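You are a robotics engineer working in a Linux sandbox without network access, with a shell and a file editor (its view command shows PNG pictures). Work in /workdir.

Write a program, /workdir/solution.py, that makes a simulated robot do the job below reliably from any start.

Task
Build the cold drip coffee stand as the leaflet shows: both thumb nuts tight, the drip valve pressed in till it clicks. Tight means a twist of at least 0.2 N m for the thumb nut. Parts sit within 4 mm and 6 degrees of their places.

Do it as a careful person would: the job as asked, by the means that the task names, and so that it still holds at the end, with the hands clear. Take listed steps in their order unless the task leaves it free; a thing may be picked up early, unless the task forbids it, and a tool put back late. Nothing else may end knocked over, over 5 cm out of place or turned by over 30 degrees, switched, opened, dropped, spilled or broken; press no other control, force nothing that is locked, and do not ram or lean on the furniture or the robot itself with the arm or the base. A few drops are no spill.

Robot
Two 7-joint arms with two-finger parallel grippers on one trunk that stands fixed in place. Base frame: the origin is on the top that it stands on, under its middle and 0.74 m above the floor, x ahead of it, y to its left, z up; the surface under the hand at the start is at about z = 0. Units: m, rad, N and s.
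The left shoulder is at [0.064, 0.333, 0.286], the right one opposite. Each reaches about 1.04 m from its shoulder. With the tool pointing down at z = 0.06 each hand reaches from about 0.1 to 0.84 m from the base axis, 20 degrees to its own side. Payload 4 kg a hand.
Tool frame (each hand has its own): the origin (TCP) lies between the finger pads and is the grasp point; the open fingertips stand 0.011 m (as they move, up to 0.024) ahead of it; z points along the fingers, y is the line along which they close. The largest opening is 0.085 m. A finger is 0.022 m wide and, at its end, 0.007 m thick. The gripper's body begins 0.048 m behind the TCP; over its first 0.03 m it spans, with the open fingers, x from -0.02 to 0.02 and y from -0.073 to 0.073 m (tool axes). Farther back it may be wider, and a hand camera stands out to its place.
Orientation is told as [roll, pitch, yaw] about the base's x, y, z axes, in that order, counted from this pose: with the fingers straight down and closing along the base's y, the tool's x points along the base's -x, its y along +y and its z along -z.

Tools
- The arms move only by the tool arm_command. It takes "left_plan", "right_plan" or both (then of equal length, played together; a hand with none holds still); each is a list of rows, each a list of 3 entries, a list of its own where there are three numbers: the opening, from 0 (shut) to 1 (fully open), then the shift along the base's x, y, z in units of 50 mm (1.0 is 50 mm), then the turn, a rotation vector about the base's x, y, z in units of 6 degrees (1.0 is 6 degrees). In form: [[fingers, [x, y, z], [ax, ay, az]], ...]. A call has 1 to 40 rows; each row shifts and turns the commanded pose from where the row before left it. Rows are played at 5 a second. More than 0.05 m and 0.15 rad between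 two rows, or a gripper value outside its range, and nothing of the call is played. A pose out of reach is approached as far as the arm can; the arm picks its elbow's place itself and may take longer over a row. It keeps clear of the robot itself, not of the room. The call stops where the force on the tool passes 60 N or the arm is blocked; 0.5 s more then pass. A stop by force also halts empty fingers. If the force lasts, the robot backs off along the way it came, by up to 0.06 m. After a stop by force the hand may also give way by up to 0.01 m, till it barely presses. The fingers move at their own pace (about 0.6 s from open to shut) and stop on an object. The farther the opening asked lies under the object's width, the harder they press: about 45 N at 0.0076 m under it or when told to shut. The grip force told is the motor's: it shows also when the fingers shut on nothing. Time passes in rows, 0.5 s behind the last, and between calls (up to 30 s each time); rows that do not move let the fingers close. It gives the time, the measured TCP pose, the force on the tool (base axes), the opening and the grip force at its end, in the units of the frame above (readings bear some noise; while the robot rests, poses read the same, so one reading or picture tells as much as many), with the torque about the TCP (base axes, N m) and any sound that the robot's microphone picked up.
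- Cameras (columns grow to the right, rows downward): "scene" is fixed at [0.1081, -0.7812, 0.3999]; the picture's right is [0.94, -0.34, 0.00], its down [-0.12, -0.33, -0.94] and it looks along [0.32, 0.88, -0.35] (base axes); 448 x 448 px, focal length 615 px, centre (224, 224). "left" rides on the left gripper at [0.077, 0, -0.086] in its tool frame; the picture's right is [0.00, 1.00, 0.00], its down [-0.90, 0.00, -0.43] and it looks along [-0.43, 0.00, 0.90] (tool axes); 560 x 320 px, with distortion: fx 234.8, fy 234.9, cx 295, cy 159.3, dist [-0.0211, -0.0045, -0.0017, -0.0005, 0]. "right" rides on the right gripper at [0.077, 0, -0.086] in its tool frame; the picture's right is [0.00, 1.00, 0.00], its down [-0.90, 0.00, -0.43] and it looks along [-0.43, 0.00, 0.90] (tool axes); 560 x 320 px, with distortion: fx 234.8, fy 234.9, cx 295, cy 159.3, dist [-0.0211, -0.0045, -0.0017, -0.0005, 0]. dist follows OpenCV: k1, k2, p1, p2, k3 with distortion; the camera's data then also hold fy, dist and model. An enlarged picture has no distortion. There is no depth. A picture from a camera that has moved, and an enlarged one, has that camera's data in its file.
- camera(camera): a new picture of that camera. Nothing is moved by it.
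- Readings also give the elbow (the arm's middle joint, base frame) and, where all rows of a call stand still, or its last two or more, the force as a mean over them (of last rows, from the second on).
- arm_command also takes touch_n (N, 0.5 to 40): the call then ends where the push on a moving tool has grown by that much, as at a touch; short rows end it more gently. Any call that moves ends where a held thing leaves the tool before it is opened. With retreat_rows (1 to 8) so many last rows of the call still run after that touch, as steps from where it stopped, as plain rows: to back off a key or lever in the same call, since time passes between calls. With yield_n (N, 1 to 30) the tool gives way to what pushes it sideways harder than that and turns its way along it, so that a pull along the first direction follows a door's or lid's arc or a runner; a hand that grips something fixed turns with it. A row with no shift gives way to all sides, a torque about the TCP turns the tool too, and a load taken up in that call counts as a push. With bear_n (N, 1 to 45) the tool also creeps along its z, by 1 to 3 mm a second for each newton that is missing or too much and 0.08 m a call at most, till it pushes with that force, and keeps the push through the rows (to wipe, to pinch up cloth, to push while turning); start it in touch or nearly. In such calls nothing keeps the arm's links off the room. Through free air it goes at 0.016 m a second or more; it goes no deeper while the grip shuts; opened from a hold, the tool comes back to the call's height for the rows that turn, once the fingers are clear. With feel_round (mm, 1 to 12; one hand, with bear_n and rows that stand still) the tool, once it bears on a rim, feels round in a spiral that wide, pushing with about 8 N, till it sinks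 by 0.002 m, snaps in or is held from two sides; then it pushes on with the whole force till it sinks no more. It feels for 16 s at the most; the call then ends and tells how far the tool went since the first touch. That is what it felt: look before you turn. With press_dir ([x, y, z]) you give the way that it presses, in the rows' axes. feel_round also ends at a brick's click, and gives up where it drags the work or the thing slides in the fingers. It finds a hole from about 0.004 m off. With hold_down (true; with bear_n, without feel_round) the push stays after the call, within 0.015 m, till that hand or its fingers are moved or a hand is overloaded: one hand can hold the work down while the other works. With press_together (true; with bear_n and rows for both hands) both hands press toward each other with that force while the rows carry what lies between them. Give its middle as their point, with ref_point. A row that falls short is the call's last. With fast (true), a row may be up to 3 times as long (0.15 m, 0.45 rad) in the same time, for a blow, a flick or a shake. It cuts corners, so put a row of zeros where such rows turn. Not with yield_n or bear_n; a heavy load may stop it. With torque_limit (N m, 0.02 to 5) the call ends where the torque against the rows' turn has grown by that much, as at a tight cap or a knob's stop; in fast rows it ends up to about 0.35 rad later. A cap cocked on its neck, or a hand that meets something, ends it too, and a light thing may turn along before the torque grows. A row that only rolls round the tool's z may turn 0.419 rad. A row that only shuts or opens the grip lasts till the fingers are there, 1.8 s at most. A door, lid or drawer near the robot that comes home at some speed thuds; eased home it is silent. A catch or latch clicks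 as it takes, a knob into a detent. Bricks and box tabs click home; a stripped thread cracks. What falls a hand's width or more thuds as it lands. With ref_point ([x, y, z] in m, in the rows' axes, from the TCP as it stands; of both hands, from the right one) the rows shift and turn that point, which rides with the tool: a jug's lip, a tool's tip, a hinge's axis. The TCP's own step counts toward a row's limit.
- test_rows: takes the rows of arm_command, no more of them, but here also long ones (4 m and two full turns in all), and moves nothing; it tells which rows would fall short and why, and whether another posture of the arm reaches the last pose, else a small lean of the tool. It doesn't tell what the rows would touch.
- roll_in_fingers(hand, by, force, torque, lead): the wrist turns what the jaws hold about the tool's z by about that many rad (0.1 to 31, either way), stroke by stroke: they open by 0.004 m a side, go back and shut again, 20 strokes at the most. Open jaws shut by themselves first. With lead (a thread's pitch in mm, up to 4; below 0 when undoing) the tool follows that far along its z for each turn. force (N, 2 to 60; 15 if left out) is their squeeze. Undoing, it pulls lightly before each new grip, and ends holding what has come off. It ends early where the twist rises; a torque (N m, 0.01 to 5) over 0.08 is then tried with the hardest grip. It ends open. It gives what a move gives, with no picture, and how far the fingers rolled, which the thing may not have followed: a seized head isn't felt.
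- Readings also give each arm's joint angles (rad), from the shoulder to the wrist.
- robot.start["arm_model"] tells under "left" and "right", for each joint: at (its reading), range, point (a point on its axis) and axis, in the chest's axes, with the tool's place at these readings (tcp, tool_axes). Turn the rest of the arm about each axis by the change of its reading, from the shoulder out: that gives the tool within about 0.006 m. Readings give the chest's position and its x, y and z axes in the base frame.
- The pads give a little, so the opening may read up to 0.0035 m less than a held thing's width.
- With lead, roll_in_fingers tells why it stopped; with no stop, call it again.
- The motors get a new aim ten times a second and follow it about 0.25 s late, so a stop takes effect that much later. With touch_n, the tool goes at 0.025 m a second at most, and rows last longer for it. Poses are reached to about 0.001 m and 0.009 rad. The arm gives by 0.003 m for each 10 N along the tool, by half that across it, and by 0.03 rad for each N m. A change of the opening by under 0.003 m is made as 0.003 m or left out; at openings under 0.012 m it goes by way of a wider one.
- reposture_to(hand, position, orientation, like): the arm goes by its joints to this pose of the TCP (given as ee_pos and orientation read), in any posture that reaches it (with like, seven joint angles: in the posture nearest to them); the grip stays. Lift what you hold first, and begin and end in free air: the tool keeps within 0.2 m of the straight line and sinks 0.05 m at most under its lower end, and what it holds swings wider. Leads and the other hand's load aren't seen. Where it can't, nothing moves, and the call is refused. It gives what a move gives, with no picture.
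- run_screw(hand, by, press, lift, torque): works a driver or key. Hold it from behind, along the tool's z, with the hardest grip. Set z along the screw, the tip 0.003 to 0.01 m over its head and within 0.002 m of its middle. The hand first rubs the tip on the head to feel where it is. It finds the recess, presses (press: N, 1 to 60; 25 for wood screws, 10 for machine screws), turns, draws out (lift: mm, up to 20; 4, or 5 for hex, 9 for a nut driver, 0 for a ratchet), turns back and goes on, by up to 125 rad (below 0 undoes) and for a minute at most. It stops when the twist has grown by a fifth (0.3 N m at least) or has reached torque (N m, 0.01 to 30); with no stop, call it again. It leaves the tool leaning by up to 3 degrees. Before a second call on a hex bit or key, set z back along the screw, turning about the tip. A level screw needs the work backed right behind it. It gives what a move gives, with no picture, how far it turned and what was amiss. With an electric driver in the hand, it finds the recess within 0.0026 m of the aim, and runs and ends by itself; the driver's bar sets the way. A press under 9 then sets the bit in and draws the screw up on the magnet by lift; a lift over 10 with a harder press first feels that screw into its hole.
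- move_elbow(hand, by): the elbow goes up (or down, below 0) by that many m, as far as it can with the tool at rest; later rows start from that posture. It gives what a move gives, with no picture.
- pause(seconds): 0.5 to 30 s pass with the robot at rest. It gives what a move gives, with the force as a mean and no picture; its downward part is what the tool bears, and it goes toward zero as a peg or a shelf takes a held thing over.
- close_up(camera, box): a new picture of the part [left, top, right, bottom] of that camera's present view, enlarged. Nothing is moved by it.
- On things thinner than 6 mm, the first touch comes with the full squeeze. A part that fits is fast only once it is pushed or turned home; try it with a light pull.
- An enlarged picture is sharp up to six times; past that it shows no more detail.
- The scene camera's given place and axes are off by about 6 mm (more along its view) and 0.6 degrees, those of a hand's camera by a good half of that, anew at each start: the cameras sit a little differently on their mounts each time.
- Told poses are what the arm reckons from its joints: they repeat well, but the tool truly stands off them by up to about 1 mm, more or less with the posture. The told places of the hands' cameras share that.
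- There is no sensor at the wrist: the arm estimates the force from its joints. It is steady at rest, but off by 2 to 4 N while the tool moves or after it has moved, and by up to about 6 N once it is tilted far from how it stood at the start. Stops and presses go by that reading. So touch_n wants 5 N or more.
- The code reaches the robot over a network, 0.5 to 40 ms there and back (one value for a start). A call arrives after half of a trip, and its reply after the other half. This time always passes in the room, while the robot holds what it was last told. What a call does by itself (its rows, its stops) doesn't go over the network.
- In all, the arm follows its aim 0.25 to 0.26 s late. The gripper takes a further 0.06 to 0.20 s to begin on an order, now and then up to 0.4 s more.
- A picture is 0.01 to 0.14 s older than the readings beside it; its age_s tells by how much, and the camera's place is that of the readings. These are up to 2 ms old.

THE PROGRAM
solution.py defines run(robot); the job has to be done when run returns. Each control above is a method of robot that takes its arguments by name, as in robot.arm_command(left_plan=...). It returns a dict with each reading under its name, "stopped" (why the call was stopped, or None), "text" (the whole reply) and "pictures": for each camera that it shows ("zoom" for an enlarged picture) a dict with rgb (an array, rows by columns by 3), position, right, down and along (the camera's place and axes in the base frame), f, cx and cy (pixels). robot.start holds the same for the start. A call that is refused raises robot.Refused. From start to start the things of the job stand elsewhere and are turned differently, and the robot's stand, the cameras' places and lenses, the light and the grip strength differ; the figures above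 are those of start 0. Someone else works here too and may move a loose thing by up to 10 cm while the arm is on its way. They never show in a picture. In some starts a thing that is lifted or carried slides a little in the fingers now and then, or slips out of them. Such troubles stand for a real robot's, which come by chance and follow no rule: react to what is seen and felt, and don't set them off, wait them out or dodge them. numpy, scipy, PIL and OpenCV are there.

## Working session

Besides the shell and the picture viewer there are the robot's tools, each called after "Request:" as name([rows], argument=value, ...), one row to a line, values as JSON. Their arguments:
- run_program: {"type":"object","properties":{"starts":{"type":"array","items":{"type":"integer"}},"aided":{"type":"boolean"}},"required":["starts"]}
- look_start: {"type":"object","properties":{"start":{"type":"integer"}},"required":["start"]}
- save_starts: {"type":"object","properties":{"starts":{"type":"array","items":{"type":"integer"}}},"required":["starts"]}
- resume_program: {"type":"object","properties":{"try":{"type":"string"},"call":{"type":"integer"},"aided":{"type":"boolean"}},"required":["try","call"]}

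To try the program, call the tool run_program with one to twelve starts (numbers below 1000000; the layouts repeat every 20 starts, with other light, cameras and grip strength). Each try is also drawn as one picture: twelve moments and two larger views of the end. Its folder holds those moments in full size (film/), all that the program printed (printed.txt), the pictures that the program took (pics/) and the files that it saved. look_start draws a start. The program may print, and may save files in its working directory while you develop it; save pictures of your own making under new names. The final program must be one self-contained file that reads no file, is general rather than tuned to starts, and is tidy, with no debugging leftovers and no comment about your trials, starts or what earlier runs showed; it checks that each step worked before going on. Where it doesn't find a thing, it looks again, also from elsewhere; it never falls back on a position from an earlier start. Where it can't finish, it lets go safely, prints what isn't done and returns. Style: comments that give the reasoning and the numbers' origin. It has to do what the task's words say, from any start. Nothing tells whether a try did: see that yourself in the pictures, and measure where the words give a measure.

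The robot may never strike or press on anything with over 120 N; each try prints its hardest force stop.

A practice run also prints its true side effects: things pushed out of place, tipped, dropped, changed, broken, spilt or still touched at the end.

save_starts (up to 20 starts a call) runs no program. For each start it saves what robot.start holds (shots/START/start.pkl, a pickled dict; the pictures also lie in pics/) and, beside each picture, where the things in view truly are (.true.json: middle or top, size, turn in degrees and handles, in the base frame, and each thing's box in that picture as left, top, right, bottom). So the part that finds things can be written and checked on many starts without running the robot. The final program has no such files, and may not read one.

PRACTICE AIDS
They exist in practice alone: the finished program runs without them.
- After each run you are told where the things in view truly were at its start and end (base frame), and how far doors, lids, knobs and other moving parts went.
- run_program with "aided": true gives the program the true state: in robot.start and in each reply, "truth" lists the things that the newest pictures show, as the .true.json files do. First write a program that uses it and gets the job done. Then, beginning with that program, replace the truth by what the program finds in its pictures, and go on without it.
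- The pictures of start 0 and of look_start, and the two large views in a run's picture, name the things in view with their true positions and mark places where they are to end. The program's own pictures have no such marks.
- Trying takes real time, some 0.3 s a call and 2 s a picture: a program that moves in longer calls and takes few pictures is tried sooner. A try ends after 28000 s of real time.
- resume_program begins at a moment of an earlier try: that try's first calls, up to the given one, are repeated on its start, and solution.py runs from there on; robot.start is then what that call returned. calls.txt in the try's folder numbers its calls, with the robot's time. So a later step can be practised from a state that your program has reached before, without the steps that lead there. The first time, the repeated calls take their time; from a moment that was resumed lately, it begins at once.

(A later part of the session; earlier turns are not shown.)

Request:
run_program(starts=[0,1,2,3,4,6,7,9,10,13,15,16], aided=true)

```text
start 0: the program ran to its end; ended at 2059 s after 842 calls; force stops 0; side effects: none; picture: runs/038_start0/film.png
truly, at the start (base frame, m): stand base middle [0.176, 0.121, 0.132], turned -128.0 degrees; long sleeve middle [0.587, 0.453, 0.07], turned -90.0 degrees; short sleeve middle [0.586, 0.353, 0.053], turned -90.0 degrees; stand shelf middle [0.395, 0.323, 0.017], turned -70.0 degrees; long sleeve middle [0.586, 0.403, 0.07], turned -90.0 degrees; short sleeve middle [0.586, 0.303, 0.053], turned -90.0 degrees; stand shelf middle [0.48, 0.353, 0.017], turned -70.0 degrees; coffee jug middle [0.462, 0.129, 0.046], turned 176.0 degrees; grounds cup middle [0.384, -0.002, 0.034], turned 121.0 degrees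; water tank middle [0.445, -0.126, 0.051], turned 133.0 degrees; steel filter middle [0.345, 0.188, 0.023], turned 168.0 degrees; cup lid middle [0.465, -0.277, 0.008], turned 30.0 degrees; tank lid middle [0.294, -0.246, 0.008], turned -179.0 degrees; thumb nut middle [0.291, 0.389, 0.007], turned 1.0 degrees; thumb nut middle [0.33, 0.615, 0.007], turned 122.0 degrees; drip valve middle [0.488, -0.019, 0.066], turned -90.0 degrees
truly, at the end (base frame, m): stand base middle [0.176, 0.121, 0.132], turned -128.0 degrees; long sleeve middle [0.133, 0.065, 0.082], turned 173.0 degrees; short sleeve middle [0.218, 0.176, 0.194], turned -148.0 degrees; stand shelf middle [0.176, 0.12, 0.147], turned 52.0 degrees; long sleeve middle [0.218, 0.176, 0.082], turned -27.0 degrees; short sleeve middle [0.133, 0.065, 0.194], turned -168.0 degrees; stand shelf middle [0.175, 0.12, 0.242], turned -128.0 degrees; coffee jug middle [0.176, 0.121, 0.062], turned -51.0 degrees; grounds cup middle [0.176, 0.121, 0.17], turned -127.0 degrees; water tank middle [0.175, 0.12, 0.281], turned 175.0 degrees; steel filter middle [0.177, 0.121, 0.178], turned -170.0 degrees; cup lid middle [0.176, 0.121, 0.204], turned 162.0 degrees; tank lid middle [0.175, 0.119, 0.332], turned -127.0 degrees; thumb nut middle [0.133, 0.066, 0.254], turned 115.0 degrees; thumb nut middle [0.219, 0.176, 0.254], turned 56.0 degrees; drip valve middle [0.175, 0.12, 0.296], turned 54.0 degrees
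edge 0.800
RIM thumb nut -0.01 -0.15 left
  found thumb nut [-14.0, -147.0, 7.0] 0 true [([-13.0, -147.0, 7.0], 0)]
0 1 2 3 4 5 6 7 8 9 10 11 12 13 14

start 1: the program ran to its end; ended at 2156 s after 778 calls; force stops 0; side effects: none; picture: runs/038_start1/film.png
truly, at the start (base frame, m): stand base middle [0.291, 0.04, 0.132], turned -2.0 degrees; long sleeve middle [0.49, 0.242, 0.07], turned -89.0 degrees; short sleeve middle [0.491, 0.142, 0.053], turned -89.0 degrees; stand shelf middle [0.308, 0.258, 0.017], turned -84.0 degrees; long sleeve middle [0.491, 0.192, 0.07], turned -89.0 degrees; short sleeve middle [0.492, 0.092, 0.053], turned -89.0 degrees; stand shelf middle [0.397, 0.268, 0.017], turned -84.0 degrees; coffee jug middle [0.31, -0.281, 0.046], turned -155.0 degrees; grounds cup middle [0.391, -0.083, 0.034], turned 45.0 degrees; water tank middle [0.163, -0.19, 0.051], turned -48.0 degrees; steel filter middle [0.506, -0.022, 0.023], turned -2.0 degrees; cup lid middle [0.515, -0.403, 0.008], turned -91.0 degrees; tank lid middle [0.429, -0.384, 0.008], turned 173.0 degrees; thumb nut middle [0.169, 0.179, 0.007], turned 63.0 degrees; thumb nut middle [0.624, 0.302, 0.007], turned 91.0 degrees; drip valve middle [0.513, -0.114, 0.066], turned -105.0 degrees
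truly, at the end (base frame, m): stand base middle [0.291, 0.04, 0.132], turned -2.0 degrees; long sleeve middle [0.36, 0.038, 0.082], turned -92.0 degrees; short sleeve middle [0.491, 0.142, 0.053], turned -89.0 degrees; stand shelf middle [0.308, 0.258, 0.017], turned -84.0 degrees; long sleeve middle [0.221, 0.042, 0.082], turned -130.0 degrees; short sleeve middle [0.492, 0.092, 0.053], turned -89.0 degrees; stand shelf middle [0.291, 0.04, 0.147], turned -2.0 degrees; coffee jug middle [0.291, 0.04, 0.062], turned -40.0 degrees; grounds cup middle [0.292, 0.04, 0.17], turned 43.0 degrees; water tank middle [0.163, -0.19, 0.051], turned -48.0 degrees; steel filter middle [0.008, -0.211, 0.014], turned 135.0 degrees; cup lid middle [0.515, -0.403, 0.008], turned -91.0 degrees; tank lid middle [0.429, -0.384, 0.008], turned 173.0 degrees; thumb nut middle [0.169, 0.179, 0.007], turned 63.0 degrees; thumb nut middle [0.624, 0.302, 0.007], turned 91.0 degrees; drip valve middle [0.513, -0.114, 0.066], turned -105.0 degrees
edge 0.800
RIM filter -0.02 -0.16 left
  found filter [-23.0, -165.0, 22.0] 0 true [([-23.0, -164.0, 23.0], 0)]
0 1 2 3 4 DROP filter from [131.0, -120.0, 237.0]
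Looking whether it has fallen into its place, since the filter has slipped in the fingers.
Looking again, since the filter does not show in its place.
  not found filter true [([8.0, -211.0, 14.0], 112)]
  not found filter true [([8.0, -211.0, 14.0], 112)]
  not found filter true [([8.0, -211.0, 14.0], 112)]
Looking again, since the filter is nowhere to be seen.
  not found filter true [([8.0, -211.0, 14.0], 112)]
  found filter [622.0, 152.0, 18.0] 110 true [([8.0, -211.0, 14.0], 112)]
Looking again, since no hand finds room to fit the filter.
  not found filter true [([8.0, -211.0, 14.0], 112)]
  not found filter true [([8.0, -211.0, 14.0], 112)]
  found filter [610.0, 133.0, 18.0] 91 true [([8.0, -211.0, 14.0], 112)]
Looking again, since no hand finds room to fit the filter.
Looking again, since no hand finds room to fit the filter.
Looking again, since no hand finds room to fit the filter.
Looking again, since no hand finds room to fit the filter.
ENDED Trouble('no hand finds room to fit the filter')

start 2: the program ran to its end; ended at 2441 s after 1006 calls; force stops 0; side effects: none; picture: runs/038_start2/film.png
truly, at the start (base frame, m): stand base middle [0.321, -0.059, 0.132], turned -173.0 degrees; long sleeve middle [0.455, 0.357, 0.07], turned -83.0 degrees; short sleeve middle [0.466, 0.258, 0.053], turned -83.0 degrees; stand shelf middle [0.163, 0.209, 0.017], turned -99.0 degrees; long sleeve middle [0.46, 0.307, 0.07], turned -83.0 degrees; short sleeve middle [0.472, 0.208, 0.053], turned -83.0 degrees; grounds cup middle [0.239, -0.349, 0.034], turned 146.0 degrees; water tank middle [0.384, -0.192, 0.051], turned -21.0 degrees; steel filter middle [0.409, 0.064, 0.023], turned 10.0 degrees; cup lid middle [0.347, -0.402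, 0.008], turned 154.0 degrees; tank lid middle [0.176, -0.468, 0.008], turned -9.0 degrees; thumb nut middle [0.564, 0.345, 0.007], turned 109.0 degrees; drip valve middle [0.362, -0.288, 0.066], turned -83.0 degrees; leaflet middle [0.618, -0.064, 0.133], turned -89.0 degrees; valve holder middle [0.36, -0.287, 0.016], turned -83.0 degrees
truly, at the end (base frame, m): stand base middle [0.321, -0.059, 0.132], turned -173.0 degrees; long sleeve middle [0.252, -0.068, 0.082], turned 113.0 degrees; short sleeve middle [0.391, -0.051, 0.194], turned -96.0 degrees; stand shelf middle [0.322, -0.059, 0.147], turned -173.0 degrees; long sleeve middle [0.391, -0.051, 0.082], turned 73.0 degrees; short sleeve middle [0.252, -0.067, 0.194], turned -116.0 degrees; stand shelf middle [0.322, -0.059, 0.242], turned -173.0 degrees; coffee jug middle [0.322, -0.059, 0.062], turned 137.0 degrees; grounds cup middle [0.323, -0.059, 0.17], turned -106.0 degrees; water tank middle [0.322, -0.059, 0.281], turned -74.0 degrees; steel filter middle [0.323, -0.058, 0.178], turned 16.0 degrees; cup lid middle [0.322, -0.058, 0.204], turned 98.0 degrees; tank lid middle [0.322, -0.059, 0.332], turned -40.0 degrees; thumb nut middle [0.252, -0.067, 0.254], turned -85.0 degrees; thumb nut middle [0.391, -0.051, 0.254], turned 52.0 degrees; drip valve middle [0.322, -0.059, 0.296], turned 60.0 degrees
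edge 0.742
RIM cup lid 0.03 -0.22 left
  found cup lid [27.0, -219.0, 8.0] 0 true [([28.0, -219.0, 8.0], 0)]
0 DROP long sleeve from [368.0, 33.0, 330.0]
Looking whether it has fallen into its place, since the long sleeve has slipped in the fingers.
Looking again, since the long sleeve does not show in its place.
  found long sleeve [316.0, 106.0, 10.0] 90 true [([316.0, 105.0, 9.0], 90)]
1 2 3 4 5 DROP cup lid from [28.0, -218.0, 104.0]
Looking again, since the cup lid has slipped in the fingers.
  found cup lid [50.0, -217.0, 8.0] 0 true [([51.0, -217.0, 8.0], 0)]
6 7 8 9 10 11 12 13   SLID drip valve 3.78
DROP drip valve from [361.0, -268.0, 226.0]
Looking whether it has fallen into its place, since the drip valve has slipped in the fingers.
Looking again, since the drip valve does not show in its place.
  found drip valve [351.0, -211.0, 25.0] 69 true [([351.0, -211.0, 25.0], 69)]
14

start 3: the program ran to its end; ended at 2179 s after 919 calls; force stops 0; side effects: none; picture: runs/038_start3/film.png
truly, at the start (base frame, m): stand base middle [0.199, -0.014, 0.132], turned -174.0 degrees; long sleeve middle [0.439, 0.443, 0.07], turned -76.0 degrees; short sleeve middle [0.463, 0.346, 0.053], turned -76.0 degrees; stand shelf middle [0.238, 0.394, 0.017], turned -67.0 degrees; long sleeve middle [0.451, 0.395, 0.07], turned -76.0 degrees; short sleeve middle [0.475, 0.298, 0.053], turned -76.0 degrees; stand shelf middle [0.321, 0.43, 0.017], turned -67.0 degrees; coffee jug middle [0.318, 0.106, 0.046], turned 54.0 degrees; grounds cup middle [0.28, 0.201, 0.034], turned -85.0 degrees; water tank middle [0.582, -0.146, 0.051], turned 30.0 degrees; steel filter middle [0.122, 0.161, 0.023], turned 101.0 degrees; cup lid middle [0.355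, -0.293, 0.008], turned 51.0 degrees; tank lid middle [0.434, 0.014, 0.008], turned -176.0 degrees; thumb nut middle [0.455, 0.21, 0.007], turned -69.0 degrees; drip valve middle [0.43, -0.125, 0.066], turned -85.0 degrees; leaflet middle [0.635, 0.171, 0.133], turned -89.0 degrees
truly, at the end (base frame, m): stand base middle [0.201, -0.012, 0.132], turned -173.0 degrees; long sleeve middle [0.271, -0.004, 0.082], turned -129.0 degrees; short sleeve middle [0.271, -0.004, 0.194], turned -109.0 degrees; stand shelf middle [0.2, -0.012, 0.242], turned 6.0 degrees; long sleeve middle [0.132, -0.02, 0.082], turned 41.0 degrees; short sleeve middle [0.132, -0.02, 0.194], turned 41.0 degrees; stand shelf middle [0.201, -0.012, 0.147], turned -173.0 degrees; coffee jug middle [0.2, -0.013, 0.062], turned -60.0 degrees; grounds cup middle [0.201, -0.012, 0.17], turned -78.0 degrees; water tank middle [0.201, -0.012, 0.281], turned 117.0 degrees; cup lid middle [0.201, -0.012, 0.204], turned 28.0 degrees; tank lid middle [0.201, -0.012, 0.332], turned -169.0 degrees; thumb nut middle [0.131, -0.02, 0.254], turned 164.0 degrees; thumb nut middle [0.27, -0.004, 0.254], turned -99.0 degrees; drip valve middle [0.201, -0.012, 0.296], turned 172.0 degrees; yellow lid middle [0.3, -0.728, 0.02], turned -90.0 degrees
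edge 0.747
RIM filter 0.69 0.61 left
  found filter [690.0, 612.0, 22.0] 0 true [([692.0, 613.0, 23.0], 0)]
0 1 2 3 4 5 6 7 8 9 10 DROP thumb nut from [371.0, 385.0, 174.0]
Looking again, since the thumb nut has slipped in the fingers.
  found thumb nut [379.0, 491.0, 7.0] 180 true [([380.0, 491.0, 7.0], 180)]
11 12 13   SLID drip valve 3.73
14

start 4: the program ran to its end; ended at 5036 s after 1595 calls; force stops 0; side effects: ct shelf was dropped, not set down; picture: runs/038_start4/film.png
truly, at the start (base frame, m): stand base middle [0.303, 0.05, 0.132], turned 128.0 degrees; long sleeve middle [0.501, 0.295, 0.07], turned -82.0 degrees; short sleeve middle [0.516, 0.196, 0.053], turned -82.0 degrees; stand shelf middle [0.2, 0.274, 0.017], turned -88.0 degrees; long sleeve middle [0.508, 0.245, 0.07], turned -82.0 degrees; short sleeve middle [0.523, 0.146, 0.053], turned -82.0 degrees; stand shelf middle [0.29, 0.277, 0.017], turned -88.0 degrees; coffee jug middle [0.446, -0.214, 0.046], turned -177.0 degrees; grounds cup middle [0.588, -0.418, 0.034], turned -112.0 degrees; water tank middle [0.509, -0.089, 0.051], turned 88.0 degrees; steel filter middle [0.503, 0.024, 0.023], turned 47.0 degrees; cup lid middle [0.247, -0.284, 0.008], turned -118.0 degrees; tank lid middle [0.441, -0.35, 0.008], turned 135.0 degrees; thumb nut middle [0.573, 0.498, 0.007], turned 93.0 degrees; thumb nut middle [0.622, 0.291, 0.007], turned -69.0 degrees; drip valve middle [0.529, -0.175, 0.066], turned -94.0 degrees
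truly, at the end (base frame, m): stand base middle [0.194, -0.096, 0.132], turned -43.0 degrees; long sleeve middle [0.246, -0.144, 0.082], turned -126.0 degrees; short sleeve middle [0.143, -0.048, 0.195], turned 153.0 degrees; stand shelf middle [0.254, -0.141, 0.027], turned 138.0 degrees; long sleeve middle [0.144, -0.048, 0.082], turned 30.0 degrees; short sleeve middle [0.246, -0.144, 0.195], turned 12.0 degrees; stand shelf middle [0.195, -0.096, 0.147], turned -43.0 degrees; coffee jug middle [0.063, 0.067, 0.029], turned -160.0 degrees; grounds cup middle [0.366, 0.102, 0.027], turned -27.0 degrees; water tank middle [0.509, -0.089, 0.051], turned 88.0 degrees; steel filter middle [0.375, 0.122, 0.015], turned 166.0 degrees; cup lid middle [0.417, 0.16, 0.008], turned -153.0 degrees; tank lid middle [0.441, -0.35, 0.008], turned 135.0 degrees; thumb nut middle [0.573, 0.498, 0.007], turned 93.0 degrees; thumb nut middle [0.622, 0.291, 0.007], turned -69.0 degrees; drip valve middle [0.529, -0.175, 0.066], turned -94.0 degrees
edge 0.805
RIM short sleeve 0.74 0.31 left
  found short sleeve [742.0, 306.0, 10.0] 90 true [([741.0, 305.0, 9.0], 90)]
0 1 2 DROP shelf from [266.0, 119.0, 314.0]
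Looking whether it has fallen into its place, since the shelf has slipped in the fingers.
Looking again, since the shelf does not show in its place.
  not found shelf true [([248.0, 103.0, 27.0], 0)]
  not found shelf true [([248.0, 103.0, 27.0], 0)]
  found shelf [248.0, 103.0, 26.0] 0 true [([248.0, 103.0, 27.0], 0)]
3 4 Looking again, since the filter is not where it was.
  found filter [456.0, -15.0, 22.0] 0 true [([456.0, -15.0, 23.0], 0)]
5 6 DROP short sleeve from [349.0, 193.0, 188.0]
Looking whether it has fallen into its place, since the short sleeve has slipped in the fingers.
Looking again, since the short sleeve does not show in its place.
  found short sleeve [397.0, 149.0, 10.0] 90 true [([397.0, 148.0, 9.0], 90)]
7 8 Looking again, since the shelf has slipped in the fingers.
  not found shelf true [([114.0, -7.0, 27.0], 0)]
  found shelf [116.0, -4.0, 17.0] 0 true [([114.0, -7.0, 27.0], 0)]
Looking again, since the shelf is not where it was.
  not found shelf true [([114.0, -7.0, 27.0], 0)]
  not found shelf true [([114.0, -7.0, 27.0], 0)]
  not found shelf true [([114.0, -7.0, 27.0], 0)]
Looking again, since the shelf is not where it was.
  not found shelf true [([114.0, -7.0, 27.0], 0)]
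  found shelf [116.0, -4.0, 17.0] 0 true [([114.0, -7.0, 27.0], 0)]
Looking again, since the shelf is not where it was.
  not found shelf true [([114.0, -7.0, 27.0], 0)]
  found shelf [116.0, -4.0, 17.0] 0 true [([114.0, -7.0, 27.0], 0)]
Looking again, since the shelf has slipped in the fingers.
  not found shelf true [([254.0, -141.0, 27.0], 0)]
  not found shelf true [([254.0, -141.0, 27.0], 0)]
  not found shelf true [([254.0, -141.0, 27.0], 0)]
Looking again, since the shelf is nowhere to be seen.
  not found shelf true [([254.0, -141.0, 27.0], 0)]
  not found shelf true [([254.0, -141.0, 27.0], 0)]
  not found shelf true [([254.0, -141.0, 27.0], 0)]
Looking again, since the shelf is nowhere to be seen.
  not found shelf true [([254.0, -141.0, 27.0], 0)]
  not found shelf true [([254.0, -141.0, 27.0], 0)]
  not found shelf true [([254.0, -141.0, 27.0], 0)]
ENDED Trouble('the shelf is nowhere to be seen')

start 6: the program ran to its end; ended at 1549 s after 691 calls; force stops 0; side effects: none; picture: runs/038_start6/film.png
truly, at the start (base frame, m): stand base middle [0.19, 0.083, 0.132], turned -73.0 degrees; long sleeve middle [0.495, 0.423, 0.07], turned -103.0 degrees; short sleeve middle [0.473, 0.325, 0.053], turned -103.0 degrees; stand shelf middle [0.254, 0.363, 0.017], turned -94.0 degrees; long sleeve middle [0.484, 0.374, 0.07], turned -103.0 degrees; short sleeve middle [0.462, 0.276, 0.053], turned -103.0 degrees; stand shelf middle [0.344, 0.357, 0.017], turned -94.0 degrees; coffee jug middle [0.417, 0.057, 0.046], turned 94.0 degrees; grounds cup middle [0.239, -0.145, 0.034], turned -80.0 degrees; water tank middle [0.335, -0.209, 0.051], turned -157.0 degrees; steel filter middle [0.469, 0.195, 0.023], turned -130.0 degrees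; cup lid middle [0.193, -0.301, 0.008], turned 91.0 degrees; tank lid middle [0.498, -0.302, 0.008], turned -89.0 degrees; thumb nut middle [0.15, 0.23, 0.007], turned -48.0 degrees; thumb nut middle [0.493, 0.535, 0.007], turned 134.0 degrees; drip valve middle [0.429, -0.11, 0.066], turned -119.0 degrees
truly, at the end (base frame, m): stand base middle [0.19, 0.083, 0.132], turned -73.0 degrees; long sleeve middle [0.209, 0.015, 0.082], turned -175.0 degrees; short sleeve middle [0.21, 0.016, 0.195], turned 23.0 degrees; stand shelf middle [0.262, 0.16, 0.017], turned -54.0 degrees; long sleeve middle [0.169, 0.149, 0.082], turned -47.0 degrees; short sleeve middle [0.17, 0.15, 0.195], turned 28.0 degrees; stand shelf middle [0.189, 0.082, 0.147], turned 107.0 degrees; coffee jug middle [0.189, 0.082, 0.062], turned 51.0 degrees; grounds cup middle [0.19, 0.083, 0.17], turned 27.0 degrees; water tank middle [0.335, -0.209, 0.051], turned -157.0 degrees; steel filter middle [0.19, 0.082, 0.179], turned 19.0 degrees; cup lid middle [0.19, 0.082, 0.205], turned -63.0 degrees; tank lid middle [0.498, -0.302, 0.008], turned -89.0 degrees; thumb nut middle [0.15, 0.23, 0.007], turned -48.0 degrees; thumb nut middle [0.493, 0.535, 0.007], turned 134.0 degrees; drip valve middle [0.429, -0.11, 0.066], turned -119.0 degrees
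edge 0.747
RIM filter 0.02 -0.09 left
  found filter [24.0, -95.0, 22.0] 0 true [([24.0, -95.0, 23.0], 0)]
0 1 2 3 4 Looking again, since the filter is not where it was.
  found filter [300.0, 76.0, 22.0] 0 true [([300.0, 76.0, 23.0], 0)]
5 6 DROP short sleeve from [461.0, 277.0, 170.0]
Looking whether it has fallen into its place, since the short sleeve has slipped in the fingers.
Looking again, since the short sleeve does not show in its place.
  found short sleeve [462.0, 277.0, 53.0] 0 true [([462.0, 276.0, 53.0], 0)]
7 8 DROP shelf from [231.0, 198.0, 280.0]
Looking whether it has fallen into its place, since the shelf has slipped in the fingers.
Looking again, since the shelf does not show in its place.
  found shelf [262.0, 160.0, 16.0] 11 true [([262.0, 160.0, 17.0], 153)]
Looking again, since the shelf is not where it was.
  found shelf [261.0, 160.0, 17.0] 27 true [([262.0, 160.0, 17.0], 153)]
ENDED IndexError('list index out of range')

start 7: the program ran to its end; ended at 2732 s after 1123 calls; force stops 0; side effects: none; picture: runs/038_start7/film.png
truly, at the start (base frame, m): stand base middle [0.305, 0.194, 0.132], turned -177.0 degrees; long sleeve middle [0.526, 0.42, 0.07], turned -58.0 degrees; short sleeve middle [0.579, 0.336, 0.053], turned -58.0 degrees; stand shelf middle [0.35, 0.388, 0.017], turned -89.0 degrees; long sleeve middle [0.553, 0.378, 0.07], turned -58.0 degrees; short sleeve middle [0.606, 0.294, 0.053], turned -58.0 degrees; stand shelf middle [0.44, 0.39, 0.017], turned -89.0 degrees; coffee jug middle [0.469, 0.104, 0.046], turned -60.0 degrees; grounds cup middle [0.472, -0.256, 0.034], turned 62.0 degrees; water tank middle [0.465, -0.16, 0.051], turned -101.0 degrees; steel filter middle [0.294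, 0.043, 0.023], turned 16.0 degrees; cup lid middle [0.205, -0.081, 0.008], turned 110.0 degrees; tank lid middle [0.21, -0.259, 0.008], turned 38.0 degrees; thumb nut middle [0.511, 0.51, 0.007], turned -39.0 degrees; thumb nut middle [0.17, 0.401, 0.007], turned -22.0 degrees; drip valve middle [0.439, -0.071, 0.066], turned -108.0 degrees
truly, at the end (base frame, m): stand base middle [0.305, 0.195, 0.132], turned -177.0 degrees; long sleeve middle [0.374, 0.198, 0.082], turned 78.0 degrees; short sleeve middle [0.234, 0.191, 0.194], turned -89.0 degrees; stand shelf middle [0.305, 0.195, 0.242], turned -177.0 degrees; long sleeve middle [0.235, 0.192, 0.082], turned -75.0 degrees; short sleeve middle [0.374, 0.198, 0.194], turned 75.0 degrees; stand shelf middle [0.305, 0.195, 0.147], turned -177.0 degrees; coffee jug middle [0.304, 0.195, 0.062], turned -13.0 degrees; grounds cup middle [0.306, 0.195, 0.17], turned 15.0 degrees; water tank middle [0.305, 0.194, 0.281], turned -129.0 degrees; cup lid middle [0.306, 0.194, 0.204], turned 112.0 degrees; tank lid middle [0.305, 0.194, 0.332], turned -133.0 degrees; thumb nut middle [0.374, 0.198, 0.254], turned -105.0 degrees; thumb nut middle [0.235, 0.191, 0.254], turned 11.0 degrees; drip valve middle [0.305, 0.194, 0.296], turned -5.0 degrees; yellow lid middle [0.35, -0.728, 0.02], turned -90.0 degrees
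edge 0.802
RIM tank lid -0.01 -0.1 left
  found tank lid [-9.0, -95.0, 8.0] 0 true [([-10.0, -95.0, 8.0], 0)]
Looking again, since the long sleeve has slipped in the fingers.
  found long sleeve [527.0, 420.0, 70.0] 0 true [([526.0, 420.0, 70.0], 0)]
0 1 2 3 4 5 6 DROP short sleeve from [358.0, 251.0, 224.0]
Looking whether it has fallen into its place, since the short sleeve has slipped in the fingers.
Looking again, since the short sleeve does not show in its place.
  found short sleeve [319.0, 293.0, 10.0] 90 true [([318.0, 293.0, 9.0], 90)]
7 8 9 10 Looking again, since the thumb nut is not where it was.
  found thumb nut [147.0, 325.0, 7.0] 0 true [([146.0, 325.0, 7.0], 0)]
DROP thumb nut from [134.0, 237.0, 271.0]
Looking again, since the thumb nut has slipped in the fingers.
  found thumb nut [277.0, 370.0, 7.0] 180 true [([277.0, 370.0, 7.0], 180)]
Looking again, since the thumb nut has slipped in the fingers.
  found thumb nut [218.0, 618.0, 14.0] 90 true [([218.0, 618.0, 14.0], 90)]
11 12 13 14

start 9: the program ran to its end; ended at 1056 s after 466 calls; force stops 0; side effects: none; picture: runs/038_start9/film.png
truly, at the start (base frame, m): stand base middle [0.42, 0.06, 0.132], turned -144.0 degrees; long sleeve middle [0.537, 0.38, 0.07], turned -87.0 degrees; short sleeve middle [0.543, 0.28, 0.053], turned -87.0 degrees; stand shelf middle [0.351, 0.29, 0.017], turned -72.0 degrees; long sleeve middle [0.54, 0.33, 0.07], turned -87.0 degrees; short sleeve middle [0.545, 0.23, 0.053], turned -87.0 degrees; stand shelf middle [0.437, 0.318, 0.017], turned -72.0 degrees; coffee jug middle [0.485, -0.161, 0.046], turned -47.0 degrees; grounds cup middle [0.284, -0.104, 0.034], turned -71.0 degrees; water tank middle [0.385, -0.232, 0.051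], turned 39.0 degrees; steel filter middle [0.262, 0.105, 0.023], turned 158.0 degrees; cup lid middle [0.408, -0.332, 0.008], turned -69.0 degrees; tank lid middle [0.178, -0.191, 0.008], turned -136.0 degrees; thumb nut middle [0.188, 0.149, 0.007], turned -134.0 degrees; thumb nut middle [0.419, 0.441, 0.007], turned 85.0 degrees; drip valve middle [0.388, -0.109, 0.066], turned -72.0 degrees
truly, at the end (base frame, m): stand base middle [0.42, 0.06, 0.132], turned -144.0 degrees; long sleeve middle [0.476, 0.101, 0.082], turned -115.0 degrees; short sleeve middle [0.542, 0.28, 0.053], turned -87.0 degrees; stand shelf middle [0.351, 0.29, 0.017], turned -72.0 degrees; long sleeve middle [0.502, 0.192, 0.009], turned -178.0 degrees; short sleeve middle [0.545, 0.23, 0.053], turned -87.0 degrees; stand shelf middle [0.433, 0.318, 0.017], turned -76.0 degrees; coffee jug middle [0.485, -0.161, 0.046], turned -47.0 degrees; grounds cup middle [0.749, 0.531, 0.034], turned -139.0 degrees; water tank middle [0.385, -0.232, 0.051], turned 39.0 degrees; steel filter middle [0.262, 0.105, 0.023], turned 158.0 degrees; cup lid middle [0.408, -0.332, 0.008], turned -69.0 degrees; tank lid middle [0.178, -0.191, 0.008], turned -136.0 degrees; thumb nut middle [0.188, 0.149, 0.007], turned -134.0 degrees; thumb nut middle [0.419, 0.441, 0.007], turned 85.0 degrees; drip valve middle [0.388, -0.109, 0.066], turned -72.0 degrees
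edge 0.802
RIM grounds cup 0.75 0.53 left
  SLID grounds cup 5.41
  found grounds cup [749.0, 531.0, 34.0] 0 true [([749.0, 531.0, 34.0], 0)]
0 DROP long sleeve from [530.0, 226.0, 301.0]
Looking whether it has fallen into its place, since the long sleeve has slipped in the fingers.
Looking again, since the long sleeve does not show in its place.
  found long sleeve [494.0, 257.0, 10.0] 90 true [([493.0, 256.0, 9.0], 90)]
  found long sleeve [500.0, 192.0, 10.0] 90 true [([501.0, 192.0, 9.0], 90)]
  found shelf [434.0, 319.0, 17.0] 0 true [([433.0, 318.0, 17.0], 0)]
  found long sleeve [503.0, 192.0, 10.0] 90 true [([502.0, 192.0, 9.0], 90)]
Looking again, since no hand finds room to fit the long sleeve.
Looking again, since no hand finds room to fit the long sleeve.
Looking again, since no hand finds room to fit the long sleeve.
Looking again, since no hand finds room to fit the long sleeve.
Looking again, since no hand finds room to fit the long sleeve.
Looking again, since no hand finds room to fit the long sleeve.
ENDED Trouble('no hand finds room to fit the long sleeve')

start 10: the program ran to its end; ended at 2033 s after 854 calls; force stops 0; side effects: none; picture: runs/038_start10/film.png
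truly, at the start (base frame, m): stand base middle [0.26, 0.069, 0.132], turned -111.0 degrees; long sleeve middle [0.487, 0.419, 0.07], turned -83.0 degrees; short sleeve middle [0.499, 0.32, 0.053], turned -83.0 degrees; stand shelf middle [0.206, 0.318, 0.017], turned -79.0 degrees; long sleeve middle [0.493, 0.369, 0.07], turned -83.0 degrees; short sleeve middle [0.505, 0.27, 0.053], turned -83.0 degrees; stand shelf middle [0.295, 0.335, 0.017], turned -79.0 degrees; coffee jug middle [0.239, -0.174, 0.046], turned 114.0 degrees; grounds cup middle [0.449, -0.317, 0.034], turned -93.0 degrees; water tank middle [0.418, 0.089, 0.051], turned -138.0 degrees; steel filter middle [0.498, 0.065, 0.023], turned -90.0 degrees; cup lid middle [0.555, -0.27, 0.008], turned 28.0 degrees; tank lid middle [0.344, -0.132, 0.008], turned -67.0 degrees; thumb nut middle [0.453, 0.506, 0.007], turned 166.0 degrees; thumb nut middle [0.57, 0.303, 0.007], turned 13.0 degrees; drip valve middle [0.483, -0.116, 0.066], turned -80.0 degrees
truly, at the end (base frame, m): stand base middle [0.26, 0.069, 0.132], turned -111.0 degrees; long sleeve middle [0.285, 0.135, 0.082], turned -134.0 degrees; short sleeve middle [0.286, 0.134, 0.194], turned -115.0 degrees; stand shelf middle [0.26, 0.07, 0.242], turned 69.0 degrees; long sleeve middle [0.235, 0.004, 0.082], turned -144.0 degrees; short sleeve middle [0.235, 0.004, 0.194], turned -123.0 degrees; stand shelf middle [0.26, 0.07, 0.147], turned 69.0 degrees; coffee jug middle [0.26, 0.069, 0.062], turned -77.0 degrees; grounds cup middle [0.261, 0.07, 0.17], turned -24.0 degrees; water tank middle [0.26, 0.07, 0.281], turned -78.0 degrees; steel filter middle [0.261, 0.07, 0.178], turned -41.0 degrees; cup lid middle [0.261, 0.07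, 0.204], turned 87.0 degrees; tank lid middle [0.261, 0.069, 0.332], turned 30.0 degrees; thumb nut middle [0.235, 0.004, 0.254], turned 39.0 degrees; thumb nut middle [0.285, 0.134, 0.254], turned 14.0 degrees; drip valve middle [0.26, 0.07, 0.296], turned 70.0 degrees
edge 0.800
RIM thumb nut -0.03 0.57 left
  found thumb nut [-26.0, 573.0, 7.0] 0 true [([-27.0, 573.0, 7.0], 0)]
0 1 2 3 4 5 6 7 8 9 10 11 12 13 14

start 13: the program ran to its end; ended at 1337 s after 634 calls; force stops 0; side effects: none; picture: runs/038_start13/film.png
truly, at the start (base frame, m): stand base middle [0.329, 0.079, 0.132], turned 82.0 degrees; long sleeve middle [0.492, 0.357, 0.07], turned -89.0 degrees; short sleeve middle [0.493, 0.257, 0.053], turned -89.0 degrees; stand shelf middle [0.23, 0.34, 0.017], turned -87.0 degrees; long sleeve middle [0.493, 0.307, 0.07], turned -89.0 degrees; short sleeve middle [0.494, 0.207, 0.053], turned -89.0 degrees; stand shelf middle [0.32, 0.345, 0.017], turned -87.0 degrees; coffee jug middle [0.41, 0.241, 0.046], turned -69.0 degrees; grounds cup middle [0.148, -0.138, 0.034], turned 126.0 degrees; water tank middle [0.156, 0.112, 0.051], turned 151.0 degrees; steel filter middle [0.443, -0.028, 0.023], turned -168.0 degrees; cup lid middle [0.253, -0.176, 0.008], turned -77.0 degrees; tank lid middle [0.446, -0.33, 0.008], turned 170.0 degrees; thumb nut middle [0.256, 0.485, 0.007], turned 5.0 degrees; thumb nut middle [0.566, 0.316, 0.007], turned -92.0 degrees; drip valve middle [0.496, 0.048, 0.066], turned -84.0 degrees
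truly, at the end (base frame, m): stand base middle [0.329, 0.079, 0.132], turned 82.0 degrees; long sleeve middle [0.319, 0.009, 0.082], turned 109.0 degrees; short sleeve middle [0.32, 0.01, 0.195], turned 74.0 degrees; stand shelf middle [0.195, 0.222, 0.011], turned -76.0 degrees; long sleeve middle [0.339, 0.149, 0.082], turned -107.0 degrees; short sleeve middle [0.339, 0.148, 0.195], turned -165.0 degrees; stand shelf middle [0.329, 0.08, 0.147], turned 82.0 degrees; coffee jug middle [0.328, 0.078, 0.062], turned -77.0 degrees; grounds cup middle [0.329, 0.079, 0.17], turned -153.0 degrees; water tank middle [0.156, 0.112, 0.051], turned 151.0 degrees; steel filter middle [0.329, 0.079, 0.179], turned -157.0 degrees; cup lid middle [0.33, 0.079, 0.205], turned 10.0 degrees; tank lid middle [0.446, -0.33, 0.008], turned 170.0 degrees; thumb nut middle [0.256, 0.485, 0.007], turned 5.0 degrees; thumb nut middle [0.753, 0.552, 0.007], turned 14.0 degrees; drip valve middle [0.496, 0.048, 0.066], turned -84.0 degrees
edge 0.805
RIM thumb nut 0.75 0.55 left
  found thumb nut [753.0, 553.0, 7.0] 0 true [([753.0, 552.0, 7.0], 0)]
DROP long sleeve from [491.0, 357.0, 155.0]
Looking whether it has fallen into its place, since the long sleeve has slipped in the fingers.
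Looking again, since the long sleeve does not show in its place.
  found long sleeve [404.0, 400.0, 10.0] 90 true [([404.0, 400.0, 9.0], 90)]
0 1 2 DROP shelf from [202.0, 241.0, 194.0]
Looking whether it has fallen into its place, since the shelf has slipped in the fingers.
Looking again, since the shelf does not show in its place.
  found shelf [194.0, 223.0, 11.0] 14 true [([230.0, 340.0, 17.0], 0)]
3 4 5 DROP cup lid from [329.0, 77.0, 298.0]
Looking whether it has fallen into its place, since the cup lid has slipped in the fingers.
6 7 8 ENDED IndexError('list index out of range')

start 15: the program ran to its end; ended at 2460 s after 1014 calls; force stops 0; side effects: none; picture: runs/038_start15/film.png
truly, at the start (base frame, m): stand base middle [0.346, 0.001, 0.132], turned -78.0 degrees; long sleeve middle [0.516, 0.321, 0.07], turned -104.0 degrees; short sleeve middle [0.492, 0.223, 0.053], turned -104.0 degrees; stand shelf middle [0.196, 0.264, 0.017], turned -90.0 degrees; long sleeve middle [0.504, 0.272, 0.07], turned -104.0 degrees; short sleeve middle [0.481, 0.175, 0.053], turned -104.0 degrees; stand shelf middle [0.286, 0.264, 0.017], turned -90.0 degrees; coffee jug middle [0.474, 0.029, 0.046], turned 28.0 degrees; grounds cup middle [0.34, -0.176, 0.034], turned -146.0 degrees; water tank middle [0.317, -0.344, 0.051], turned 65.0 degrees; steel filter middle [0.202, 0.023, 0.023], turned -149.0 degrees; cup lid middle [0.5, -0.439, 0.008], turned 119.0 degrees; tank lid middle [0.528, -0.257, 0.008], turned 172.0 degrees; thumb nut middle [0.414, 0.54, 0.007], turned 95.0 degrees; thumb nut middle [0.33, 0.407, 0.007], turned 20.0 degrees; drip valve middle [0.49, -0.125, 0.066], turned -71.0 degrees
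truly, at the end (base frame, m): stand base middle [0.345, 0.0, 0.132], turned -77.0 degrees; long sleeve middle [0.36, -0.068, 0.082], turned 59.0 degrees; short sleeve middle [0.33, 0.069, 0.194], turned -120.0 degrees; stand shelf middle [0.345, 0.0, 0.147], turned -77.0 degrees; long sleeve middle [0.33, 0.068, 0.082], turned 73.0 degrees; short sleeve middle [0.36, -0.068, 0.194], turned -122.0 degrees; stand shelf middle [0.345, 0.001, 0.242], turned 103.0 degrees; coffee jug middle [0.346, 0.001, 0.062], turned 120.0 degrees; grounds cup middle [0.345, 0.0, 0.17], turned -12.0 degrees; water tank middle [0.344, 0.001, 0.281], turned -102.0 degrees; steel filter middle [0.345, 0.001, 0.178], turned -46.0 degrees; cup lid middle [0.345, 0.0, 0.204], turned -177.0 degrees; tank lid middle [0.344, 0.001, 0.332], turned -136.0 degrees; thumb nut middle [0.33, 0.069, 0.254], turned 173.0 degrees; thumb nut middle [0.36, -0.068, 0.254], turned 55.0 degrees; drip valve middle [0.344, 0.001, 0.296], turned -160.0 degrees
edge 0.795
RIM grounds cup 0.04 0.49 left
  found grounds cup [40.0, 494.0, 34.0] 0 true [([40.0, 493.0, 34.0], 0)]
0 1 DROP jug from [357.0, 96.0, 376.0]
Looking whether it has fallen into its place, since the jug has slipped in the fingers.
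Looking again, since the jug does not show in its place.
  found thumb nut [325.0, 415.0, 7.0] 0 true [([326.0, 414.0, 7.0], 0)]
  found jug [353.0, 389.0, 29.0] 90 true [([353.0, 388.0, 28.0], 91)]
2 3 4 5 Looking again, since the cup lid is not where it was.
  found cup lid [433.0, -462.0, 8.0] 0 true [([433.0, -462.0, 8.0], 0)]
DROP cup lid from [472.0, -249.0, 251.0]
Looking whether it has fallen into its place, since the cup lid has slipped in the fingers.
Looking again, since the cup lid does not show in its place.
  found cup lid [463.0, -200.0, 8.0] 0 true [([463.0, -200.0, 8.0], 0)]
6 7 8 9 10 11 12 13   SLID drip valve 3.56
14

start 16: the program ran to its end; ended at 2031 s after 857 calls; force stops 0; side effects: ct short on the floor; picture: runs/038_start16/film.png
truly, at the start (base frame, m): stand base middle [0.329, -0.045, 0.132], turned 16.0 degrees; long sleeve middle [0.478, 0.273, 0.07], turned -83.0 degrees; short sleeve middle [0.49, 0.173, 0.053], turned -83.0 degrees; stand shelf middle [0.201, 0.184, 0.017], turned -69.0 degrees; long sleeve middle [0.484, 0.223, 0.07], turned -83.0 degrees; short sleeve middle [0.496, 0.124, 0.053], turned -83.0 degrees; stand shelf middle [0.285, 0.217, 0.017], turned -69.0 degrees; coffee jug middle [0.445, -0.408, 0.046], turned -74.0 degrees; grounds cup middle [0.316, -0.405, 0.034], turned 26.0 degrees; water tank middle [0.281, -0.275, 0.051], turned 111.0 degrees; steel filter middle [0.214, -0.193, 0.023], turned -178.0 degrees; cup lid middle [0.383, -0.534, 0.008], turned -165.0 degrees; tank lid middle [0.527, -0.272, 0.008], turned -177.0 degrees; thumb nut middle [0.393, 0.31, 0.007], turned -167.0 degrees; thumb nut middle [0.562, 0.248, 0.007], turned -43.0 degrees; drip valve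 middle [0.426, -0.239, 0.066], turned -127.0 degrees
truly, at the end (base frame, m): stand base middle [0.329, -0.045, 0.132], turned 16.0 degrees; long sleeve middle [0.397, -0.024, 0.082], turned -86.0 degrees; short sleeve middle [0.397, -0.025, 0.195], turned -86.0 degrees; stand shelf middle [0.329, -0.044, 0.147], turned -163.0 degrees; long sleeve middle [0.262, -0.064, 0.082], turned -116.0 degrees; short sleeve middle [-0.308, 0.712, -0.731], turned 83.0 degrees; stand shelf middle [0.285, 0.217, 0.017], turned -69.0 degrees; coffee jug middle [0.329, -0.044, 0.062], turned -48.0 degrees; grounds cup middle [0.33, -0.043, 0.17], turned -148.0 degrees; water tank middle [0.281, -0.275, 0.051], turned 111.0 degrees; steel filter middle [0.33, -0.042, 0.179], turned -92.0 degrees; cup lid middle [0.329, -0.043, 0.205], turned 16.0 degrees; tank lid middle [0.527, -0.272, 0.008], turned -177.0 degrees; thumb nut middle [0.393, 0.31, 0.007], turned -167.0 degrees; thumb nut middle [0.562, 0.248, 0.007], turned -43.0 degrees; drip valve middle [0.426, -0.239, 0.066], turned -127.0 degrees
edge 0.795
RIM short sleeve -0.04 0.59 left
  SLID short sleeve 10.14
  found short sleeve [-99.0, -27.0, 10.0] 90 true [([490.0, 173.0, 53.0], 0)]
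0 1 2 Looking again, since the shelf has slipped in the fingers.
  found shelf [201.0, 184.0, 17.0] 0 true [([201.0, 184.0, 17.0], 0)]
  SLID shelf 7.81
3 Looking again, since the grounds cup has slipped in the fingers.
  found grounds cup [308.0, -423.0, 34.0] 0 true [([308.0, -423.0, 34.0], 0)]
4 Looking again, since the filter is not where it was.
  found filter [166.0, -255.0, 22.0] 0 true [([165.0, -255.0, 23.0], 0)]
5 DROP cup lid from [425.0, -183.0, 265.0]
Looking whether it has fallen into its place, since the cup lid has slipped in the fingers.
Looking again, since the cup lid does not show in its place.
  found cup lid [401.0, -146.0, 8.0] 0 true [([401.0, -146.0, 8.0], 0)]
6 7 Looking again, since no hand finds room to fit the short sleeve.
Looking again, since no hand finds room to fit the short sleeve.
Looking again, since no hand finds room to fit the short sleeve.
Looking again, since no hand finds room to fit the short sleeve.
Looking again, since no hand finds room to fit the short sleeve.
Looking again, since no hand finds room to fit the short sleeve.
Looking again, since no hand finds room to fit the short sleeve.
ENDED Trouble('no hand finds room to fit the short sleeve')
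```

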